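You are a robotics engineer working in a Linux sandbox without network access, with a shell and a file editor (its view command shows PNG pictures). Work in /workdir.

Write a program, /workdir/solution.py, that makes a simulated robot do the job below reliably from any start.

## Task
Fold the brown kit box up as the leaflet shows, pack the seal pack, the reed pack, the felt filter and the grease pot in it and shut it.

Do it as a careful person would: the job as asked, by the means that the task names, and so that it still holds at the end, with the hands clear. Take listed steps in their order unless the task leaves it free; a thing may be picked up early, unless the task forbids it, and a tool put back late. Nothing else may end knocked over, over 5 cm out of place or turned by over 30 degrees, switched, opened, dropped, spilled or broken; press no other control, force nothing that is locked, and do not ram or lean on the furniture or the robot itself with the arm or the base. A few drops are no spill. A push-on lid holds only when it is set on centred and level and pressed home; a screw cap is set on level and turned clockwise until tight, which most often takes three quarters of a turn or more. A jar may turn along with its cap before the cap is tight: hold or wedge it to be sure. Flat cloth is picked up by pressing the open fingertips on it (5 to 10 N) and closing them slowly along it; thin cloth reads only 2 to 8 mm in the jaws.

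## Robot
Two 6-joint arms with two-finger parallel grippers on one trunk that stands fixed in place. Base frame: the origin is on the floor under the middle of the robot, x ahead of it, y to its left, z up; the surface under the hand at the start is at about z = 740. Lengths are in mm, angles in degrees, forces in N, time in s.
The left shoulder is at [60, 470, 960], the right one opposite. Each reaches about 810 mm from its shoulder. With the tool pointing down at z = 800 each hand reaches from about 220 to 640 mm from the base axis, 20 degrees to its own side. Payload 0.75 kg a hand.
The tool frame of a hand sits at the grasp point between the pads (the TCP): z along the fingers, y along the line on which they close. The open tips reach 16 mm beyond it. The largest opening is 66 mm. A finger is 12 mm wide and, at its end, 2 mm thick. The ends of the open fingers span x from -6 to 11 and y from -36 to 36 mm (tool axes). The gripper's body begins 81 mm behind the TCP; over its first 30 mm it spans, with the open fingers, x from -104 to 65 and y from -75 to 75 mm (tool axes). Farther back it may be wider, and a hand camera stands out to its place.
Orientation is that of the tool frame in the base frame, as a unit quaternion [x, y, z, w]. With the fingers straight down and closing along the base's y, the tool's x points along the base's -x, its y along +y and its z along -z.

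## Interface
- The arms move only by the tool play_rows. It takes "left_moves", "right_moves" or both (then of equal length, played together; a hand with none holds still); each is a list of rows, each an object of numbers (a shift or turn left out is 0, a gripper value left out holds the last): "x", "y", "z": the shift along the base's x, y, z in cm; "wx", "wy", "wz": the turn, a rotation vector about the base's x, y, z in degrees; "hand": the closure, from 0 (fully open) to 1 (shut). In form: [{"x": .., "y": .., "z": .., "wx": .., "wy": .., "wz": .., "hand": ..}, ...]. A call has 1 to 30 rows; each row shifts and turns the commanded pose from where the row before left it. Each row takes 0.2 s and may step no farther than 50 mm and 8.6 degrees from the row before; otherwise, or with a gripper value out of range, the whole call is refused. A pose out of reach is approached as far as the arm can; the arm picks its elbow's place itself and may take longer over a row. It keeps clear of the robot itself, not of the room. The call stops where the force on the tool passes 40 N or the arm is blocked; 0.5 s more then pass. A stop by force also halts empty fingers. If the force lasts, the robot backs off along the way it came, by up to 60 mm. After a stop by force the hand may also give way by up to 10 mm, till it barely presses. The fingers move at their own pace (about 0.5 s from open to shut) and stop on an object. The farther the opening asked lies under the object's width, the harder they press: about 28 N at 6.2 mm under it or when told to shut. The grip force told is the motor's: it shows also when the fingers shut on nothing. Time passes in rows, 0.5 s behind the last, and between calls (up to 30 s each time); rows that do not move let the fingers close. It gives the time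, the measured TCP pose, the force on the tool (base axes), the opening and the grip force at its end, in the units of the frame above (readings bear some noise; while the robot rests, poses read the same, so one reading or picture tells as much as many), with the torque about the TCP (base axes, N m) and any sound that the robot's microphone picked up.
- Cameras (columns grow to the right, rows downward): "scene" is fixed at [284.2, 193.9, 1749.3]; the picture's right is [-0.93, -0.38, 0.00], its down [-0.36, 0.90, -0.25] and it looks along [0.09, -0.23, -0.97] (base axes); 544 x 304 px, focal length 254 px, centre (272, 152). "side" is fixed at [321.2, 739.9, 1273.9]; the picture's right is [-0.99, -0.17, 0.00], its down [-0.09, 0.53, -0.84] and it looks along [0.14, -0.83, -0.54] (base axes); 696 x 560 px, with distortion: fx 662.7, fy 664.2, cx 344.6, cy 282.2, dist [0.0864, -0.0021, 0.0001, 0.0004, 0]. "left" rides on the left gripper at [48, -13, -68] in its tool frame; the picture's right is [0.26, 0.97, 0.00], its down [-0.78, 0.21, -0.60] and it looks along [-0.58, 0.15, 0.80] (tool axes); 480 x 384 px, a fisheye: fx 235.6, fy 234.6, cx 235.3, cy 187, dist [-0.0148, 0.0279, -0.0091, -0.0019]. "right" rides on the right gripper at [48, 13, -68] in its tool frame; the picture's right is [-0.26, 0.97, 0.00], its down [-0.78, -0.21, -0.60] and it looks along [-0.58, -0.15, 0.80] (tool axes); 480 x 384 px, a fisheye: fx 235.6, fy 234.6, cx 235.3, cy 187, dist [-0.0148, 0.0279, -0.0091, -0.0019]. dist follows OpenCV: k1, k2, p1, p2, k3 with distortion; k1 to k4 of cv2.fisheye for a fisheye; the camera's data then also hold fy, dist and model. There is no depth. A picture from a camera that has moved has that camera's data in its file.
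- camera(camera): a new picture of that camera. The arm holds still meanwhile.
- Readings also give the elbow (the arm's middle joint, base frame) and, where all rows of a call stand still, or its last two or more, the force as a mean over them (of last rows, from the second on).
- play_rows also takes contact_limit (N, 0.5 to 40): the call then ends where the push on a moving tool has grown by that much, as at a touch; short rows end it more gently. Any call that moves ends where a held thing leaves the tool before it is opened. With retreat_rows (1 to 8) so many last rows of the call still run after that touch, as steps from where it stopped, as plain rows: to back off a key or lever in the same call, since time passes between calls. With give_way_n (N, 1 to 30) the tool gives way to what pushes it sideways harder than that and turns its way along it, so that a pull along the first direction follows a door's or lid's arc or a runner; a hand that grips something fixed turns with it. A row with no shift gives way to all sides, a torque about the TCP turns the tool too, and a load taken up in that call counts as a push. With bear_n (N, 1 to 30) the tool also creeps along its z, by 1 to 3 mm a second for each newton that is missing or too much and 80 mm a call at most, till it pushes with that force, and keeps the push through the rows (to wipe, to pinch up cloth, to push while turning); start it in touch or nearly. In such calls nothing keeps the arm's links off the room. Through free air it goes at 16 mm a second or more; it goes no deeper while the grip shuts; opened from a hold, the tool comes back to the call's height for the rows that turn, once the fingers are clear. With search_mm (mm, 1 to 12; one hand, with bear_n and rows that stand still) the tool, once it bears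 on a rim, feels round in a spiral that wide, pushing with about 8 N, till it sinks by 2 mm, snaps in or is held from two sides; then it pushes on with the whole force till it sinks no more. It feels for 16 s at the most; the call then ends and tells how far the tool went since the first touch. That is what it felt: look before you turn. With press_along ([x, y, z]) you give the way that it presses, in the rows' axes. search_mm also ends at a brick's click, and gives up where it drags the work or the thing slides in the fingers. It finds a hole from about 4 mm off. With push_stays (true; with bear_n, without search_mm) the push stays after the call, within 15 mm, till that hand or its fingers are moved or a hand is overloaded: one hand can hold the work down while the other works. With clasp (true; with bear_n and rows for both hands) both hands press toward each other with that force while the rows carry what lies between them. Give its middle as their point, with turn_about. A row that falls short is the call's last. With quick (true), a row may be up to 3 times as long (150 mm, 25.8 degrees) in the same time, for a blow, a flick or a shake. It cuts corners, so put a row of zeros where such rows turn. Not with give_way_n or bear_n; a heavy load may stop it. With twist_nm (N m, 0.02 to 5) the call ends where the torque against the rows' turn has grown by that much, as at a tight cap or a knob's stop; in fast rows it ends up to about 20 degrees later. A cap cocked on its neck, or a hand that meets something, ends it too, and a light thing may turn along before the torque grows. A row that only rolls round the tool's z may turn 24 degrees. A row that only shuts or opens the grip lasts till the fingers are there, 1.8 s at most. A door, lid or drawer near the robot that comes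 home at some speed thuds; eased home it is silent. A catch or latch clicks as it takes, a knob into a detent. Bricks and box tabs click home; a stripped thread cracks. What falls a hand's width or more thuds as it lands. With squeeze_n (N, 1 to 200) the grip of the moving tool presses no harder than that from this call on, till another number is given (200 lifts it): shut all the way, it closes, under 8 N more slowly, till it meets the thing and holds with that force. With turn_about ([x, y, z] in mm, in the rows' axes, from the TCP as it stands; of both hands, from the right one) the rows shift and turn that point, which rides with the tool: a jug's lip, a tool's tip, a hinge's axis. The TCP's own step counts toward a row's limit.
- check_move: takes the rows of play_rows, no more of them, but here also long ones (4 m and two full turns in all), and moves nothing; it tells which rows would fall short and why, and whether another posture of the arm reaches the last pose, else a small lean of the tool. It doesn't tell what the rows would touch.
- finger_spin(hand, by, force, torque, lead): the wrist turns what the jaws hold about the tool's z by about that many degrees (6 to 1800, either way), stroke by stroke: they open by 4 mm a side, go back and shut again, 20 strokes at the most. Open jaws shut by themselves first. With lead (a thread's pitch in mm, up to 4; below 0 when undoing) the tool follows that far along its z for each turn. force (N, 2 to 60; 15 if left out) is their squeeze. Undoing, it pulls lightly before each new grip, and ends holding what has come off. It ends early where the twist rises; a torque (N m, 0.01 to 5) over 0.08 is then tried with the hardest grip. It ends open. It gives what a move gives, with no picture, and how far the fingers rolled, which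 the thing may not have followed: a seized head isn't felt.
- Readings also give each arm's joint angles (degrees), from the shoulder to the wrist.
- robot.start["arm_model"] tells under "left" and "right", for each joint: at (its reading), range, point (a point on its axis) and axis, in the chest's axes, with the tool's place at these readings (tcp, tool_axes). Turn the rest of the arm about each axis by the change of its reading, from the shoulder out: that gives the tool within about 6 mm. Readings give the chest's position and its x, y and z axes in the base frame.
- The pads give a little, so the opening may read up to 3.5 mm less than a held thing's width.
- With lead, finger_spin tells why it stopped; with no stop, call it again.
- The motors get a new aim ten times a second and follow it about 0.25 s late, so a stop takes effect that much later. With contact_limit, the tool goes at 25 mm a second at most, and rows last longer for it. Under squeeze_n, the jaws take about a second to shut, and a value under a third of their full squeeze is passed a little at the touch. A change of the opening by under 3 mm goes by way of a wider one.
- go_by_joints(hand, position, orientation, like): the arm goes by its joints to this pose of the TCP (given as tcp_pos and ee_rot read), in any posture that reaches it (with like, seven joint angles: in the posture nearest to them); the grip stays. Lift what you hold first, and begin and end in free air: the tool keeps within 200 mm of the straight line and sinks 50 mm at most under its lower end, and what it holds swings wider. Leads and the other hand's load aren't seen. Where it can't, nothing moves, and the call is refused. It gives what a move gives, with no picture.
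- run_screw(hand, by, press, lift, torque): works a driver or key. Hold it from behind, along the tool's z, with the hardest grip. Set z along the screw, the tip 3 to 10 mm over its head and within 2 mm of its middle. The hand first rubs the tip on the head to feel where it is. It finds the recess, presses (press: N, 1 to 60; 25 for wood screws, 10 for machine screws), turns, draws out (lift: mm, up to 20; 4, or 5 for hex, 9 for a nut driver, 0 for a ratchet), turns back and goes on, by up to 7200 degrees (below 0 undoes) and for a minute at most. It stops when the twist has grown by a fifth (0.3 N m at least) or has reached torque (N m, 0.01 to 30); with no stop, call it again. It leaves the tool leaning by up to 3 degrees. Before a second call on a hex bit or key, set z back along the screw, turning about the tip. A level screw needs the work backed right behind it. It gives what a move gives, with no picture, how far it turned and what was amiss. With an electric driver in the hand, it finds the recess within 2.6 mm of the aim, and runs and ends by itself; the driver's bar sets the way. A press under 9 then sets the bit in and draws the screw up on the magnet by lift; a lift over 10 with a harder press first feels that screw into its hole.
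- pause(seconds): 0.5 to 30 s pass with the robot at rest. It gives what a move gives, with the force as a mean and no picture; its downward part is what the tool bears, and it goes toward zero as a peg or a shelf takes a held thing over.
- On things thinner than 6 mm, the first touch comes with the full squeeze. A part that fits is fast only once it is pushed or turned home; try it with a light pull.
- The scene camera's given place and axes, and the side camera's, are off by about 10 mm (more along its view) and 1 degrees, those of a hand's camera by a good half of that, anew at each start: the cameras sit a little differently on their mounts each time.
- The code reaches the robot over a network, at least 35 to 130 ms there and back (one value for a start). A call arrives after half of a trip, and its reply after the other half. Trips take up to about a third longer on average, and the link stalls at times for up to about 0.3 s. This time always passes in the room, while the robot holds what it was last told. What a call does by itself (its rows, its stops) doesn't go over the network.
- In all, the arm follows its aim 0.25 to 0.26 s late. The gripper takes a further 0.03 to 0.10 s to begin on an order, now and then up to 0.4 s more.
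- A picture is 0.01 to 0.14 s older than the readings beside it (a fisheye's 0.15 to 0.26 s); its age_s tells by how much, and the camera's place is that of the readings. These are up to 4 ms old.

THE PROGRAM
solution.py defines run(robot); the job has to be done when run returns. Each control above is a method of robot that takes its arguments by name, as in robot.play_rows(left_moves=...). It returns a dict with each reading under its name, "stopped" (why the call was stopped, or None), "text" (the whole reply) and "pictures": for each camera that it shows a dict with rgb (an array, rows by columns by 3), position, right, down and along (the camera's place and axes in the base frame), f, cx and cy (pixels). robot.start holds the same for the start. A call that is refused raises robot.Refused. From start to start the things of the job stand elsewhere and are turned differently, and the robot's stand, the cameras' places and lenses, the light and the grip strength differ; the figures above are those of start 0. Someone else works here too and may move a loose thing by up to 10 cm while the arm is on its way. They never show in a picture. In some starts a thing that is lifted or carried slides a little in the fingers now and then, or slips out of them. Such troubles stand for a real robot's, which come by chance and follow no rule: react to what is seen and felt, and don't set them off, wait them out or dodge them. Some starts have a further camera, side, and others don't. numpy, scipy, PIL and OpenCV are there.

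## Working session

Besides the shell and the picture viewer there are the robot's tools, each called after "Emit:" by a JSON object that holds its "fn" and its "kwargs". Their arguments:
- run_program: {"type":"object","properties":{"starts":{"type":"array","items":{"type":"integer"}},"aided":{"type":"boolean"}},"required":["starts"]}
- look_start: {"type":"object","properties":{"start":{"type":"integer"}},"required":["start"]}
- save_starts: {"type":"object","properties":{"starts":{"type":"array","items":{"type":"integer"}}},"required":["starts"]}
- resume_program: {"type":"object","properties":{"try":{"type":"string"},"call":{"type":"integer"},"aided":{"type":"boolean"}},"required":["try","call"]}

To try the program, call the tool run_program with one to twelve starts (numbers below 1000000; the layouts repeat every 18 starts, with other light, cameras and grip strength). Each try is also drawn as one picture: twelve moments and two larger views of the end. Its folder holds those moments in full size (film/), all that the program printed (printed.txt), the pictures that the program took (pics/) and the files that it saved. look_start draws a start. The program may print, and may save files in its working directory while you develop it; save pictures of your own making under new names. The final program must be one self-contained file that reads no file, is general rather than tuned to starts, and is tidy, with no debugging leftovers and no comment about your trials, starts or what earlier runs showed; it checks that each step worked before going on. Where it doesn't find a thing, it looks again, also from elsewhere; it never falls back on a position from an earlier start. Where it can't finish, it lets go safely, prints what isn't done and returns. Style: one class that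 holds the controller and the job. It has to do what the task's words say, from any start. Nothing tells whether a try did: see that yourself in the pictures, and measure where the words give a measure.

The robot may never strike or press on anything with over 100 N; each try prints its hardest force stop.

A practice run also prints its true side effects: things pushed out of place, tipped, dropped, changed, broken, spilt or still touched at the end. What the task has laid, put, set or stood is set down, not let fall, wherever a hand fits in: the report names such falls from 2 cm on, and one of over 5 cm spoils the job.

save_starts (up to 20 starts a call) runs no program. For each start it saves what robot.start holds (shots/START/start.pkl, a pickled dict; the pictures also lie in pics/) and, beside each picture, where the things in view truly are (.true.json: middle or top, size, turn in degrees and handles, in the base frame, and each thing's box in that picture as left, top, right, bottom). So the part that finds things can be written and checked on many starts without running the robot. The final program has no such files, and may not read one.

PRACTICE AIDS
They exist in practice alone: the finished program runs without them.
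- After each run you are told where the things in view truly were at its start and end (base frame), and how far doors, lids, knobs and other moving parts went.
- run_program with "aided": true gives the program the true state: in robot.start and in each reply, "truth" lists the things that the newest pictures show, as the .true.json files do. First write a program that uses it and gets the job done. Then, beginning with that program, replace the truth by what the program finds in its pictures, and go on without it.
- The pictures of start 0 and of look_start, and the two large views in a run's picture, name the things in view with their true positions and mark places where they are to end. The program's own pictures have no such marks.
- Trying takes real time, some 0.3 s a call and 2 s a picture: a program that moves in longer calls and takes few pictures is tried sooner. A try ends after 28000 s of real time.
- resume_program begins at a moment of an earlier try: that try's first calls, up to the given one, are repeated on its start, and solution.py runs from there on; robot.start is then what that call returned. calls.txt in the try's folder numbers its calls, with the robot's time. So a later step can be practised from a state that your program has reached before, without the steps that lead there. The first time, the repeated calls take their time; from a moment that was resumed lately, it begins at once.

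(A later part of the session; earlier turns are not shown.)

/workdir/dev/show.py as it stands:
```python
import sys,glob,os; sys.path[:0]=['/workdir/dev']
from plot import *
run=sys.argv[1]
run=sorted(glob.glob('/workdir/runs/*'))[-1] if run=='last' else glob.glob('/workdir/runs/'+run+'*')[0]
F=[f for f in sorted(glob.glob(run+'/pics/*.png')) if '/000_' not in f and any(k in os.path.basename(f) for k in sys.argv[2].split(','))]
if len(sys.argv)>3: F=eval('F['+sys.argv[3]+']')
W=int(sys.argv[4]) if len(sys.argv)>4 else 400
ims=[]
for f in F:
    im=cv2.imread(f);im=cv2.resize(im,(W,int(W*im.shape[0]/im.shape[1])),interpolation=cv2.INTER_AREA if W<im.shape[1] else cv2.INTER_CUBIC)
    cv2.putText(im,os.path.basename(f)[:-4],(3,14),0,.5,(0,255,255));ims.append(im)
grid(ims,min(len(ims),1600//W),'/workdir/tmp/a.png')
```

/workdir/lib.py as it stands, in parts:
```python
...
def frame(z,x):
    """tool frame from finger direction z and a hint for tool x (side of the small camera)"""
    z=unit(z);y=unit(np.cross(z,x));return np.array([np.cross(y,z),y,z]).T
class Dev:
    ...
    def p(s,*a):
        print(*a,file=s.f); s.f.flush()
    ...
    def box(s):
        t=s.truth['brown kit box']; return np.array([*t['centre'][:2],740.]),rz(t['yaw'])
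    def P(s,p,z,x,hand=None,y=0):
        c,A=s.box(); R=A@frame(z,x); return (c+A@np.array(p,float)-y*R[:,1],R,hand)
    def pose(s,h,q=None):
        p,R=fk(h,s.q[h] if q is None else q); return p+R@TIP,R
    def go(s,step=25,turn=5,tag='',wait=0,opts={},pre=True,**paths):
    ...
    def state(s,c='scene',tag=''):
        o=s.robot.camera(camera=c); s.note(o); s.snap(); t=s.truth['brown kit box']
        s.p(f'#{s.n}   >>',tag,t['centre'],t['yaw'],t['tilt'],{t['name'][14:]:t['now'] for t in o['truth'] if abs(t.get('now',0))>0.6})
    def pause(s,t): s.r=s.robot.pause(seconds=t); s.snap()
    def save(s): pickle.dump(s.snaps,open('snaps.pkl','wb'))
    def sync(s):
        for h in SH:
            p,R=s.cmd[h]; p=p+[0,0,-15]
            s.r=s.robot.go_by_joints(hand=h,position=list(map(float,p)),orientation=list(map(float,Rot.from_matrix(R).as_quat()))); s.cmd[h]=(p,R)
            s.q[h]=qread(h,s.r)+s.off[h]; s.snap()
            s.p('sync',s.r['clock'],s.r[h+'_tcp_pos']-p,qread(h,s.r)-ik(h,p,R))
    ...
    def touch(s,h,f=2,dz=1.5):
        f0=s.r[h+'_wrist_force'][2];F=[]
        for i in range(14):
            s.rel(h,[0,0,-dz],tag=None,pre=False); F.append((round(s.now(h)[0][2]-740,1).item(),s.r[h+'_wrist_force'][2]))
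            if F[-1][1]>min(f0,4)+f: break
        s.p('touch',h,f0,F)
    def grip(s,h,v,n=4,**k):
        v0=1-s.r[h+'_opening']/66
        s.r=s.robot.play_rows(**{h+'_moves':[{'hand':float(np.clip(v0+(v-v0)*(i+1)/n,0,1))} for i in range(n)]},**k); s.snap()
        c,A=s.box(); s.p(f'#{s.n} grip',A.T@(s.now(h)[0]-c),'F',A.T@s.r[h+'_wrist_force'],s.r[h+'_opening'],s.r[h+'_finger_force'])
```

```bash
cd /workdir; cat $(ls -d runs/* | tail -1)/log.txt; python3 dev/show.py last left,side 2:14
```

```text
sync 0.9 [-0.1 -0.6 -4.9] [ 0.   0.9 -0.2 -0.1  0.3  0. ]
sync 1.7 [-0.3  0.1 -1.7] [-0.   0.4 -0.2  0.1  0.3 -0.1]
#3 7.2  r [20.4 59.6 59.4] err [ 0.4 -0.4 -0.6] F [6.  9.  2.1] op 0.0
#3 7.2  l [116.1 -29.2  64.8] err [-0.6  0.8 -1.6] F [-2.7  2.3  3.6] op 66.0
#4 9.2  r [23.1 60.8  7.6] err [ 3.1  0.8 -5.4] F [2.1 2.4 3. ] op 0.0
#4 9.2  l [118.5 -30.4  13.6] err [ 1.9 -0.4 -2.8] F [-1.4  2.5  3.3] op 66.0
touch right 3.0 [(4.9, 3.7), (4.3, 6.4), (4.0, 9.7), (4.0, 12.0), (4.5, 13.4), (4.1, 13.5), (3.6, 17.4)]
touch left 2.4 [(8.7, 3.9), (7.9, 3.8), (6.5, 4.2), (6.5, 9.1)]
#16   >>  [449.0, 33.0, 741.0] 168.0 0 {}
#17 grip [120.3 -31.3   6. ] F [ 2.1 -2.5 10. ] 53.3 0.0
#18   >>  [449.0, 33.0, 741.0] 168.0 0 {}
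#19 20.9 2 l [116.6 -29.6   6. ] err [ 4.   0.4 -0.8] F [ 18.1 -13.   14.1] op 54.6
#20   >>  [449.0, 33.0, 741.0] 168.0 0 {}
#21 22.0 5 l [117.8 -29.1   5.5] err [ 4.4  0.7 -3.8] F [ 1.7  0.7 -4.1] op 54.1
#22   >>  [450.0, 33.0, 741.0] 168.0 0 {}
#23 23.3 10 l [117.7 -29.5   7.1] err [ 4.9  0.2 -6.3] F [ 6.4 -2.8 -7.5] op 54.1
#24   >>  [451.0, 33.0, 741.0] 168.0 0 {'right side': 1.6}
#25 24.6 15 l [117.6 -29.4  11.2] err [ 5.6  0.4 -6.1] F [ 7.2 -2.1 -8.5] op 54.1
#26   >>  [452.0, 33.0, 741.0] 168.0 0 {'right side': 5.6}
#27 25.9 20 l [117.2 -30.2  13.6] err [ 6.4 -0.5 -7.7] F [ 5.1 -1.8 -8.5] op 53.8
#28   >>  [453.0, 33.0, 741.0] 168.0 0 {}
#29 27.1 30 l [102.2 -28.7  28.2] err [-1.6  1.3  1. ] F [ 1.7 -2.  -5.7] op 53.0
#30   >> held [453.0, 33.0, 741.0] 168.0 0 {}
#31 28.6 60 l [ 86.1 -29.1  42.8] err [-1.5  0.9 -0.4] F [ 5.1 -3.7 -1.8] op 53.0
#32   >> held [453.0, 33.0, 741.0] 168.0 0 {}
#34   >> free [453.0, 33.0, 741.0] 168.0 0 {}
#36   >> later [453.0, 34.0, 741.0] 168.0 0 {}
#37 36.0 90 l [ 64.8 -28.7  47.8] err [-0.8  1.3 -1.3] F [ 9.7 -6.2  0.8] op 53.0
#38   >> held [453.0, 34.0, 741.0] 168.0 0 {}
#40   >> free [453.0, 34.0, 741.0] 168.0 0 {}
#42   >> later [453.0, 34.0, 741.0] 168.0 0 {}
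#43 44.2 120 l [ 44.5 -28.8  39.7] err [ 0.9  1.2 -3.6] F [10.5 -5.7  2. ] op 53.0
#44   >> held [453.0, 34.0, 741.0] 168.0 0 {}
#46   >> free [453.0, 34.0, 741.0] 168.0 0 {}
#48   >> later [453.0, 34.0, 741.0] 168.0 0 {}
#50   >> later [453.0, 34.0, 741.0] 168.0 0 {}
```

View /workdir/tmp/a.png

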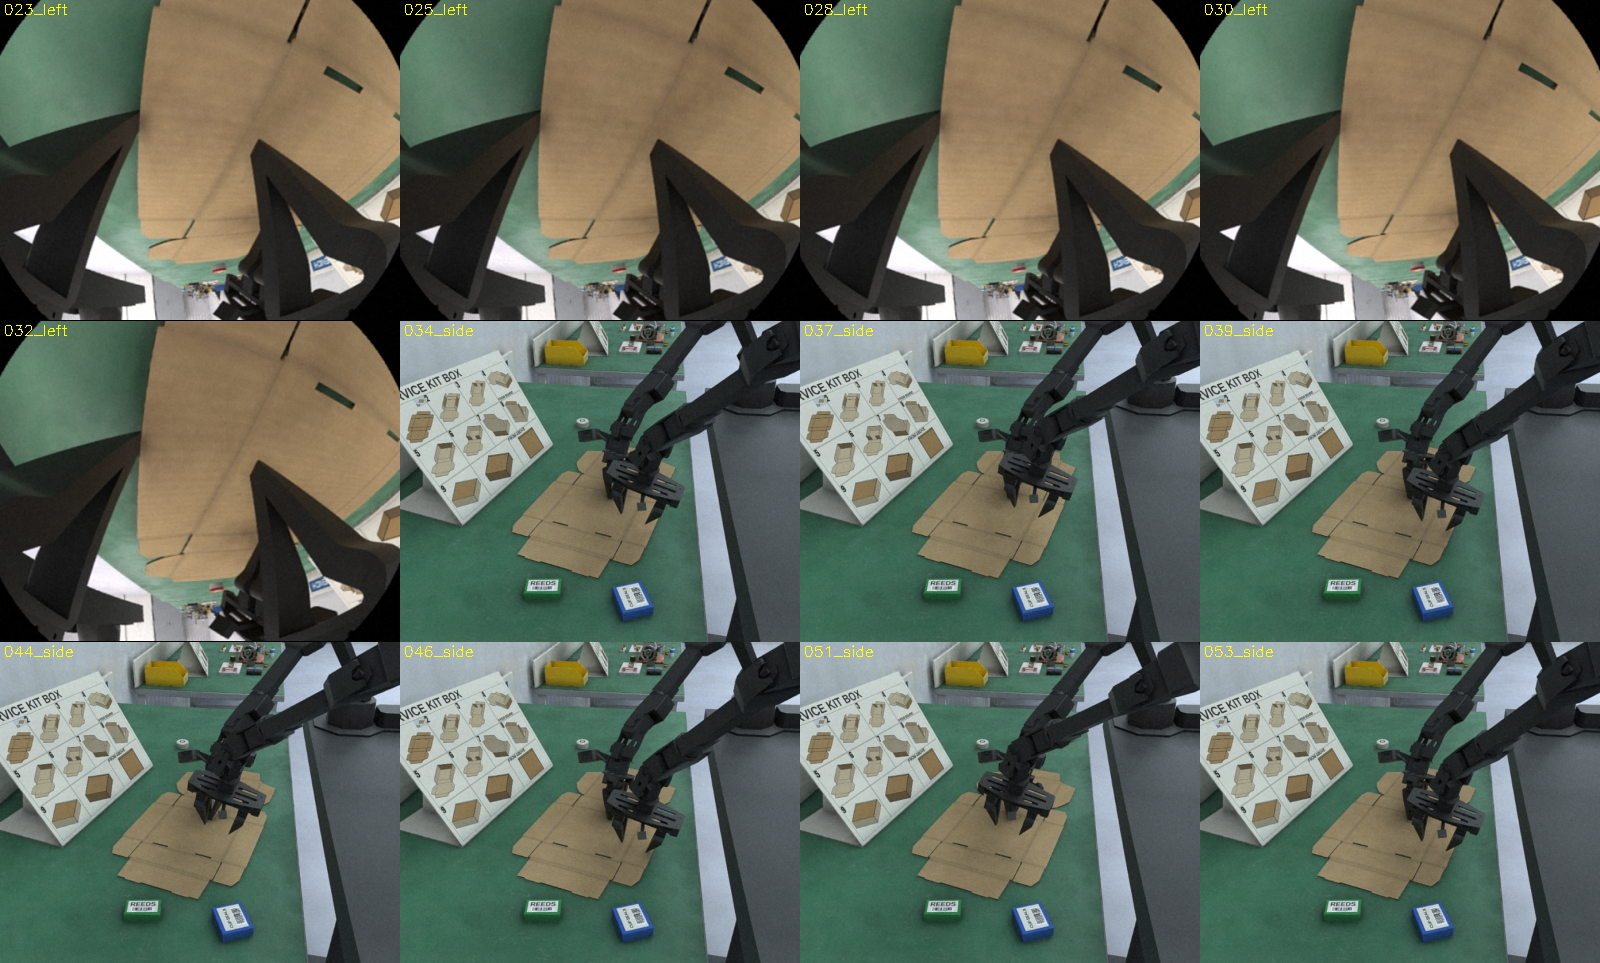

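```bash
cd /workdir; cat > solution.py <<'E'
import sys,os
sys.path.insert(0,'/workdir')
from lib import *
def run(robot):
    d=Dev(robot,0,('009_start0',16))
    zl=[-.2,.2,-1]; xl=[0,-1,0]
    Y=33*np.sign(frame(zl,xl)[0,1])
    d.grip('left',.25,2); Y*=.75
    arc=lambda a,r:d.P([91.5+r*np.cos(np.radians(a)),-30,r*np.sin(np.radians(a))],zl,xl,None,Y)
    d.go(left=[arc(a,42) for a in (12,24,36,45)],step=10,tag=45);d.state('left')
    d.go(left=[arc(45,60)],step=10,tag=45);d.state('left','free')
    d.go(left=[arc(3,62),arc(3,42)],step=10,tag=45);d.state('left','under')
    for a in (60,90,120):
        d.go(left=[arc(b,42) for b in range(15,a+1,15)],step=12,tag=a);d.state('side','held')
        d.go(left=[arc(b,42) for b in range(a,14,-15)],step=12,tag=None);d.state('side','free')
        d.pause(3);d.state('scene','later')
    d.pause(20);d.state('scene','later')
    d.save()
E
```

```text
(no output)
```

Emit:
{"fn": "resume_program", "kwargs": {"try": "009_start0", "call": 16, "aided": true}}

```text
start 0: the program ran to its end; ended at 69 s after 27 calls; force stops 0; side effects: kit box is still touched; kit box right side is still touched; picture: runs/010_start0/film.png
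truly, at the start (base frame, mm): brown kit box middle [449.0, 33.0, 741.0], turned 168.0 degrees; seal pack middle [344.0, 286.0, 750.0], turned -65.0 degrees; brown kit box inside top [448.0, 31.0, 743.0], turned 168.0 degrees; reed pack middle [499.0, 286.0, 749.0], turned -170.0 degrees; felt filter middle [575.0, -433.0, 750.0], turned 25.0 degrees; grease pot middle [417.0, -387.0, 750.0], turned -102.0 degrees; brown kit box lid middle [406.0, -174.0, 741.0], turned to 0.0 degrees (shut 90.0, open 0.0); brown kit box lid flap middle [386.0, -271.0, 741.0], turned to 0.0 degrees (shut 90.0, open 0.0); brown kit box right lid wing middle [300.0, -156.0, 741.0], turned to 0.0 degrees (shut 90.0, open 0.0); brown kit box left lid wing middle [511.0, -199.0, 741.0], turned to 0.0 degrees (shut 90.0, open 0.0); brown kit box back wall middle [427.0, -74.0, 741.0], turned to -0.0 degrees (shut 90.0, open 0.0); brown kit box right front ear middle [355.0, 162.0, 741.0], turned to -0.0 degrees (shut 90.0, open 0.0); brown kit box right back ear middle [311.0, -49.0, 741.0], turned to 0.0 degrees (shut 90.0, open 0.0); brown kit box right side middle [333.0, 56.0, 741.0], turned to 0.0 degrees (shut 90.0, open 0.0); brown kit box front wall middle [470.0, 139.0, 741.0], turned to -0.0 degrees (shut 90.0, open 0.0); brown kit box left back ear middle [543.0, -97.0, 741.0], turned to 0.0 degrees (shut 90.0, open 0.0)
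truly, at the end (base frame, mm): brown kit box middle [458.0, 31.0, 741.0], turned 166.0 degrees; seal pack middle [344.0, 286.0, 750.0], turned -65.0 degrees; brown kit box inside top [458.0, 29.0, 743.0], turned 166.0 degrees; reed pack middle [499.0, 286.0, 749.0], turned -170.0 degrees; felt filter middle [575.0, -433.0, 750.0], turned 25.0 degrees; grease pot middle [417.0, -387.0, 750.0], turned -102.0 degrees; brown kit box right side middle [344.0, 60.0, 741.0], turned to 0.0 degrees (shut 90.0, open 0.0); brown kit box back wall middle [432.0, -74.0, 741.0], turned to 0.1 degrees (shut 90.0, open 0.0); brown kit box right front ear middle [370.0, 164.0, 741.0], turned to -0.0 degrees (shut 90.0, open 0.0); brown kit box right back ear middle [318.0, -45.0, 742.0], turned to 0.1 degrees (shut 90.0, open 0.0); brown kit box front wall middle [485.0, 136.0, 742.0], turned to 0.1 degrees (shut 90.0, open 0.0); brown kit box left back ear middle [546.0, -103.0, 742.0], turned to 0.1 degrees (shut 90.0, open 0.0); brown kit box left side middle [573.0, 2.0, 742.0], turned to 0.1 degrees (shut 90.0, open 0.0); brown kit box lid middle [406.0, -174.0, 742.0], turned to -0.0 degrees (shut 90.0, open 0.0); brown kit box wall top middle [492.0, 165.0, 742.0], turned to -0.0 degrees (shut 90.0, open 0.0); brown kit box inner wall middle [499.0, 193.0, 742.0], turned to -0.0 degrees (shut 90.0, open 0.0)
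truly, parts that move: brown kit box lid turns from 90 (shut) to 0 (open) degrees: 0 at the start, -0.1 to 0 on the way, -0 at the end; brown kit box lid flap turns from 90 (shut) to 0 (open) degrees: 0 at the start, 0 to 0 on the way, 0 at the end; brown kit box right lid wing turns from 90 (shut) to 0 (open) degrees: 0 at the start, 0 to 0 on the way, 0 at the end; brown kit box left lid wing turns from 90 (shut) to 0 (open) degrees: 0 at the start, 0 to 0 on the way, 0 at the end; brown kit box back wall turns from 90 (shut) to 0 (open) degrees: -0 at the start, -0 to 0.1 on the way, 0.1 at the end; brown kit box right front ear turns from 90 (shut) to 0 (open) degrees: -0 at the start, -0 to -0 on the way, -0 at the end; brown kit box right back ear turns from 90 (shut) to 0 (open) degrees: 0 at the start, 0 to 0.1 on the way, 0.1 at the end; brown kit box right side turns from 90 (shut) to 0 (open) degrees: 0 at the start, 0 to 0.7 on the way, 0 at the end
```

```bash
cd /workdir; cat $(ls -d runs/* | tail -1)/log.txt; python3 dev/show.py last left,side 0:8
```

```text
#17 grip [120.4 -31.8   5.2] F [ 0.6 -2.2 10.9] 49.4 0.8
#18 20.9 45 l [100.4 -27.2  34.3] err [-1.2  1.2 -0.3] F [ 2.8 -1.6 -5.8] op 49.1
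#19   >>  [453.0, 32.0, 741.0] 167.0 0 {'right side': 0.7}
#20 22.3 45 l [107.5 -29.6  46. ] err [-2.1  0.4 -1.3] F [-8.1  6.1 -4.3] op 49.1
#21   >> free [453.0, 32.0, 741.0] 167.0 0 {'right side': 0.7}
#22 24.6 45 l [118.6 -29.5   5.5] err [ 8.5  0.2 -1.6] F [ 23.7 -12.5  14.7] op 51.2
#23   >> under [454.0, 32.0, 741.0] 167.0 0 {}
#24 26.4 60 l [ 90.8 -28.1  41.8] err [-2.3  1.3  0.6] F [ 7.2 -4.9 -1.4] op 49.1
#25   >> held [458.0, 30.0, 741.0] 166.0 0 {}
#27   >> free [458.0, 30.0, 741.0] 166.0 0 {}
#29   >> later [458.0, 30.0, 741.0] 166.0 0 {}
#30 34.0 90 l [ 68.1 -29.9  45.5] err [ 0.8  0.1 -1.4] F [ 8.9 -5.8  2.4] op 49.1
#31   >> held [458.0, 30.0, 741.0] 166.0 0 {}
#33   >> free [458.0, 30.0, 741.0] 166.0 0 {}
#35   >> later [458.0, 30.0, 741.0] 166.0 0 {}
#36 42.4 120 l [ 44.8 -29.7  39.4] err [-1.4  0.3 -1.9] F [10.6 -5.7  2.2] op 49.1
#37   >> held [458.0, 30.0, 741.0] 166.0 0 {}
#39   >> free [458.0, 30.0, 741.0] 166.0 0 {}
#41   >> later [458.0, 30.0, 741.0] 166.0 0 {}
#43   >> later [458.0, 31.0, 741.0] 166.0 0 {}
```

```bash
cd /workdir; cat > solution.py <<'E'
import sys,os
sys.path.insert(0,'/workdir')
from lib import *
def run(robot):
    d=Dev(robot,12); d.sync()
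    zr=[-.1,-.5,-1]; xr=[1,0,0]
    d.go(right=d.P([30,-55,60],zr,xr,1),left=d.P([30,-230,120],[0,.3,-1],[1,0,0],1))
    d.go(right=d.P([30,-55,13],zr,xr,1),step=10)
    d.touch('right',12,3)
    for name,tilt,x,hand,pre in [('closed45',45,[1,0,0],1,5),('open45',45,[1,0,0],0,5),('open45',45,[1,0,0],0,2),('open20',20,[1,0,0],0,4),('open45roll',40,[1,.5,.5],0,4),('closed20',20,[1,0,0],1,4),('closed0',0,[1,0,0],1,4),('edge30',30,[0,-1,0],1,4),('edge0',0,[0,-1,0],1,4)]:
        z=[0,np.tan(np.radians(tilt)),-1]; Y=-33*np.sign(frame(z,x)[1,1])*(1-hand)
        P=lambda v,h:d.P([20,v,h],z,x,hand,Y)
        d.p('=====',name,pre,'offset',Y*frame(z,x)[:,1])
        d.go(left=P(-203,40),tag=None)
        d.go(left=P(-203,11),step=10,tag=None)
        d.touch('left',1.5,1.2)
        c,A=d.box(); p,R=d.pose('left'); h0=(p+Y*R[:,1]-c)[2]
        d.go(left=P(-196,h0+1.5),step=3,tag='near')
        d.go(left=P(-194+pre,h0+1.5),step=3,tag='push')
        d.go(left=P(-193+pre,h0+13),step=4,tag='lift'); d.state('left')
        d.go(left=[P(-210,h0+13),P(-210,40)],step=10,tag=None); d.state('left')
    d.save()
E
```

```text
(no output)
```

Emit:
{"fn": "run_program", "kwargs": {"starts": [12], "aided": true}}

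```text
start 12: the program ran to its end; ended at 160 s after 153 calls; force stops 0; side effects: kit box is still touched; picture: runs/011_start12/film.png
truly, at the start (base frame, mm): brown kit box middle [409.0, -28.0, 741.0], turned -171.0 degrees; seal pack middle [495.0, 354.0, 750.0], turned -125.0 degrees; brown kit box inside top [409.0, -30.0, 743.0], turned -171.0 degrees; reed pack middle [653.0, 356.0, 749.0], turned -38.0 degrees; felt filter middle [459.0, -431.0, 750.0], turned 19.0 degrees; grease pot middle [387.0, -447.0, 750.0], turned -8.0 degrees; brown kit box inner wall middle [383.0, 137.0, 741.0], turned to -0.0 degrees (shut 90.0, open 0.0); brown kit box wall top middle [388.0, 108.0, 741.0], turned to -0.0 degrees (shut 90.0, open 0.0); brown kit box front wall middle [392.0, 79.0, 741.0], turned to -0.0 degrees (shut 90.0, open 0.0); brown kit box right front ear middle [276.0, 59.0, 741.0], turned to -0.0 degrees (shut 90.0, open 0.0); brown kit box right back ear middle [309.0, -153.0, 741.0], turned to 0.0 degrees (shut 90.0, open 0.0); brown kit box right side middle [292.0, -47.0, 741.0], turned to 0.0 degrees (shut 90.0, open 0.0); brown kit box left front ear middle [509.0, 96.0, 741.0], turned to -0.0 degrees (shut 90.0, open 0.0); brown kit box right lid wing middle [337.0, -257.0, 741.0], turned to 0.0 degrees (shut 90.0, open 0.0); brown kit box back wall middle [426.0, -135.0, 741.0], turned to -0.0 degrees (shut 90.0, open 0.0); brown kit box lid middle [442.0, -237.0, 741.0], turned to 0.0 degrees (shut 90.0, open 0.0)
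truly, at the end (base frame, mm): brown kit box middle [411.0, -26.0, 741.0], turned -171.0 degrees; seal pack middle [495.0, 354.0, 750.0], turned -125.0 degrees; brown kit box inside top [412.0, -28.0, 743.0], turned -171.0 degrees; reed pack middle [653.0, 356.0, 749.0], turned -38.0 degrees; felt filter middle [459.0, -431.0, 750.0], turned 19.0 degrees; grease pot middle [387.0, -447.0, 750.0], turned -8.0 degrees; brown kit box front wall middle [395.0, 81.0, 742.0], turned to 0.0 degrees (shut 90.0, open 0.0); brown kit box inner wall middle [387.0, 139.0, 742.0], turned to -0.0 degrees (shut 90.0, open 0.0); brown kit box wall top middle [391.0, 110.0, 742.0], turned to -0.0 degrees (shut 90.0, open 0.0); brown kit box right front ear middle [279.0, 63.0, 742.0], turned to 0.0 degrees (shut 90.0, open 0.0); brown kit box right side middle [294.0, -44.0, 742.0], turned to 0.0 degrees (shut 90.0, open 0.0); brown kit box left front ear middle [512.0, 97.0, 741.0], turned to 0.0 degrees (shut 90.0, open 0.0); brown kit box left side middle [528.0, -9.0, 741.0], turned to 0.0 degrees (shut 90.0, open 0.0); brown kit box back wall middle [427.0, -133.0, 741.0], turned to 0.0 degrees (shut 90.0, open 0.0); brown kit box right back ear middle [310.0, -150.0, 742.0], turned to 0.0 degrees (shut 90.0, open 0.0); brown kit box left back ear middle [544.0, -115.0, 742.0], turned to -0.0 degrees (shut 90.0, open 0.0)
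truly, parts that move: brown kit box inner wall turns from 90 (shut) to 0 (open) degrees: -0 at the start, -0 to 2.2 on the way, -0 at the end; brown kit box wall top turns from 90 (shut) to 0 (open) degrees: -0 at the start, -0 to 2.6 on the way, -0 at the end; brown kit box front wall turns from 90 (shut) to 0 (open) degrees: -0 at the start, -0 to 3.8 on the way, 0 at the end; brown kit box right front ear turns from 90 (shut) to 0 (open) degrees: -0 at the start, -0 to -0 on the way, 0 at the end; brown kit box right back ear turns from 90 (shut) to 0 (open) degrees: 0 at the start, 0 to 0 on the way, 0 at the end; brown kit box right side turns from 90 (shut) to 0 (open) degrees: 0 at the start, 0 to 0 on the way, 0 at the end; brown kit box left front ear turns from 90 (shut) to 0 (open) degrees: -0 at the start, -0 to -0 on the way, 0 at the end; brown kit box right lid wing turns from 90 (shut) to 0 (open) degrees: 0 at the start, 0 to 0 on the way, 0 at the end
```

```bash
cd /workdir; cat $(ls -d runs/* | tail -1)/log.txt; python3 dev/show.py last left 0::2 320
```

```text
sync 0.8 [ 0.5 -0.3 -5.3] [ 0.   0.8 -0.2  0.   0.1 -0. ]
sync 1.7 [ 1.   1.1 -6. ] [ 0.   1.2 -0.4  0.1  0.5  0. ]
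#3 5.1  r [ 31.3 -56.7  59.2] err [ 1.3 -1.7 -0.8] F [8.7 8.1 3.1] op 0.0
#3 5.1  l [  30.6 -228.1  118.2] err [ 0.6  1.9 -1.8] F [-1.7  1.9  3.5] op 0.0
#4 6.9  r [ 34.4 -55.4   7.2] err [ 4.4 -0.4 -5.8] F [3.5 3.4 3.5] op 0.0
touch right 3.5 [(5.8, 6.1), (5.4, 8.1), (5.4, 9.5), (5.7, 11.1), (6.2, 12.4), (6.1, 14.1), (5.6, 16.9)]
===== closed45 5 offset [ 0. -0. -0.]
touch left 4.6 [(8.6, 5.7)]
#15 18.2 near l [  19.1 -197.1    8.7] err [-0.9 -1.1 -2.6] F [ 4.3 -4.3  2.6] op 0.0
#16 19.6 push l [  19.5 -188.6    9.1] err [-0.5  0.4 -2.2] F [ 4.9 -5.9  4.6] op 0.0
#17 21.0 lift l [  21.1 -188.6   21. ] err [ 0.2 -0.4 -1.8] F [-5.2  4.5 -7.5] op 0.0
#18   >>  [410.0, -28.0, 741.0] -171.0 0 {}
#20   >>  [410.0, -28.0, 741.0] -171.0 0 {}
===== open45 5 offset [  0.  -23.3 -23.3]
touch left 5.0 [(31.7, 4.0), (29.9, 5.1), (28.9, 5.0), (27.7, 5.2), (27.5, 4.9), (25.3, 4.7), (23.6, 4.8), (23.4, 5.4), (22.6, 4.5), (21.3, 6.9)]
#33 35.0 near l [  17.7 -174.8   21.2] err [-2.3 -2.2 -2.6] F [  5.1 -10.7   9.3] op 65.9
#34 36.4 push l [  18.4 -169.9   21.3] err [-1.6 -4.2 -2.5] F [  8.8 -13.5   8.8] op 66.0
#35 37.8 lift l [  18.7 -168.6   29.5] err [-1.3 -4.  -5.9] F [-4.  -0.9 -7.9] op 66.0
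#36   >>  [410.0, -27.0, 741.0] -171.0 0 {'inner wall': 1.4, 'front wall': 2.8, 'wall top': 1.6}
#38   >>  [410.0, -27.0, 741.0] -171.0 0 {'inner wall': 1.3, 'wall top': 1.2}
===== open45 2 offset [  0.  -23.3 -23.3]
touch left 5.3 [(31.9, 4.5), (30.5, 6.2)]
#43 45.3 near l [  18.5 -172.5   32.5] err [-1.5  0.1 -1. ] F [ 5.5 -5.6  3.7] op 66.0
#44 46.5 push l [  18.7 -168.8   32.5] err [-1.3 -0.1 -0.9] F [ 5.7 -6.6  3.4] op 66.0
#45 47.9 lift l [  17.4 -166.5   45.5] err [-2.6  1.1  0.6] F [-5.   3.8 -7.5] op 66.0
#46   >>  [410.0, -27.0, 741.0] -171.0 0 {'inner wall': 1.3, 'wall top': 1.2}
#48   >>  [410.0, -27.0, 741.0] -171.0 0 {'inner wall': 1.3, 'wall top': 1.2}
===== open20 4 offset [  0.  -31.  -11.3]
touch left 4.1 [(18.0, 3.8), (16.2, 3.8), (15.9, 3.5), (15.2, 3.7), (13.1, 3.6), (12.0, 3.0), (9.9, 3.5), (9.2, 7.2)]
#59 60.4 near l [  20.3 -164.7   11.3] err [ 0.3  0.3 -2.9] F [ 4.7 -8.1  2.1] op 66.0
#60 61.6 push l [  19.2 -161.2   11.2] err [-0.8 -2.3 -3. ] F [  5.5 -11.    3.5] op 66.0
#61 63.0 lift l [  19.3 -160.6   19.8] err [-0.7 -2.6 -5.8] F [-1.7 -2.1 -6.7] op 66.0
#62   >>  [410.0, -27.0, 741.0] -171.0 0 {'inner wall': 2.2, 'wall top': 2.6, 'front wall': 3.8}
#64   >>  [410.0, -27.0, 741.0] -171.0 0 {'inner wall': 1.2, 'wall top': 1.0}
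===== open45roll 4 offset [ 19.  -20.7 -17.3]
touch left 4.4 [(25.5, 5.3), (24.0, 4.8), (23.5, 4.9), (21.9, 4.2), (19.9, 5.5), (20.5, 4.2), (20.2, 4.3), (18.3, 3.7), (17.1, 7.2)]
#76 78.0 near l [  -2.4 -178.4   16.8] err [-3.4 -3.  -2.2] F [  4.6 -11.5   9. ] op 65.9
#77 79.4 push l [  -1.8 -173.3   16.5] err [-2.8 -3.9 -2.6] F [  6.5 -10.7   6.9] op 66.0
#78 80.8 lift l [  -2.  -168.6   29.7] err [-3.  -0.3 -0.8] F [-3.6  2.8 -6.1] op 66.0
#79   >>  [411.0, -27.0, 741.0] -171.0 0 {}
#81   >>  [411.0, -27.0, 741.0] -171.0 0 {}
===== closed20 4 offset [ 0. -0. -0.]
touch left 4.7 [(7.1, 3.0), (4.6, 3.4), (3.1, 3.6), (1.7, 3.5), (1.4, 4.5), (0.1, 3.7), (0.1, 4.2), (-1.2, 3.2), (-2.3, 6.3)]
#93 95.5 near l [  19.9 -195.4    0.6] err [-0.1  0.6 -1.1] F [ 5.7 -6.9  2.8] op 0.0
#94 96.7 push l [  19.3 -191.9    0.3] err [-0.7 -1.9 -1.4] F [ 5.4 -9.5  4.7] op 0.0
#95 98.1 lift l [  19.1 -188.3   12.4] err [-0.9  0.7 -0.8] F [ 1.2 -2.  -6.3] op 0.0
#96   >>  [411.0, -26.0, 741.0] -171.0 0 {}
#98   >>  [411.0, -26.0, 741.0] -171.0 0 {}
===== closed0 4 offset [ 0. -0.  0.]
touch left 3.5 [(7.0, 3.2), (6.2, 3.6), (4.7, 3.9), (4.4, 3.7), (2.9, 3.5), (2.2, 4.3), (0.7, 3.0), (-0.4, 3.5), (-1.9, 2.8), (-2.6, 8.4)]
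#111 112.9 near l [  17.4 -196.3   -0.7] err [-2.6 -0.3 -1.2] F [ 5.2 -9.3  3.7] op 0.0
#112 114.1 push l [  19.  -193.3   -1.9] err [-1.  -3.3 -2.4] F [  5.1 -11.4   3.9] op 0.0
#113 115.5 lift l [  18.5 -188.7   12.1] err [-1.5  0.3  0.1] F [-0.3 -0.2 -5.8] op 0.0
#114   >>  [411.0, -26.0, 741.0] -171.0 0 {'front wall': 0.9}
#116   >>  [411.0, -26.0, 741.0] -171.0 0 {'front wall': 0.9}
===== edge30 4 offset [0. 0. 0.]
touch left 3.9 [(6.7, 4.9), (6.0, 4.4), (6.3, 4.4), (6.7, 3.5), (4.8, 3.2), (3.4, 4.0), (2.2, 5.1), (0.6, 5.2), (0.3, 6.8)]
#129 136.6 near l [  18.6 -195.7    0.2] err [-1.4  0.3 -1.5] F [ 4.9 -5.7  4.6] op 0.0
#130 138.0 push l [  17.6 -191.8    0.4] err [-2.4 -1.8 -1.3] F [  6.2 -10.6   7.1] op 0.0
#131 139.4 lift l [  17.  -187.5   14.3] err [-3.   1.5  1.1] F [-1.4  2.2 -6.2] op 0.0
#132   >>  [411.0, -26.0, 741.0] -171.0 0 {}
#134   >>  [411.0, -26.0, 741.0] -171.0 0 {}
===== edge0 4 offset [0. 0. 0.]
touch left 4.2 [(9.2, 3.9), (8.1, 3.2), (6.6, 3.7), (5.5, 3.1), (3.6, 4.0), (2.2, 3.2), (1.8, 3.4), (-0.4, 3.6), (-1.2, 3.0), (-2.6, 3.0), (-2.6, 8.7)]
#148 155.3 near l [  19.6 -197.7   -1.7] err [-0.4 -1.7 -1. ] F [ 5.4 -9.7  2.2] op 0.0
#149 156.5 push l [  16.9 -196.9   -1.5] err [-3.1 -6.9 -0.8] F [  7.8 -22.5   7.8] op 0.0
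#150 157.9 lift l [  18.2 -189.6   10.2] err [-1.8 -0.6 -0.6] F [ 0.  -2.9 -6.2] op 0.0
#151   >>  [411.0, -26.0, 741.0] -171.0 0 {}
#153   >>  [411.0, -26.0, 741.0] -171.0 0 {}
```

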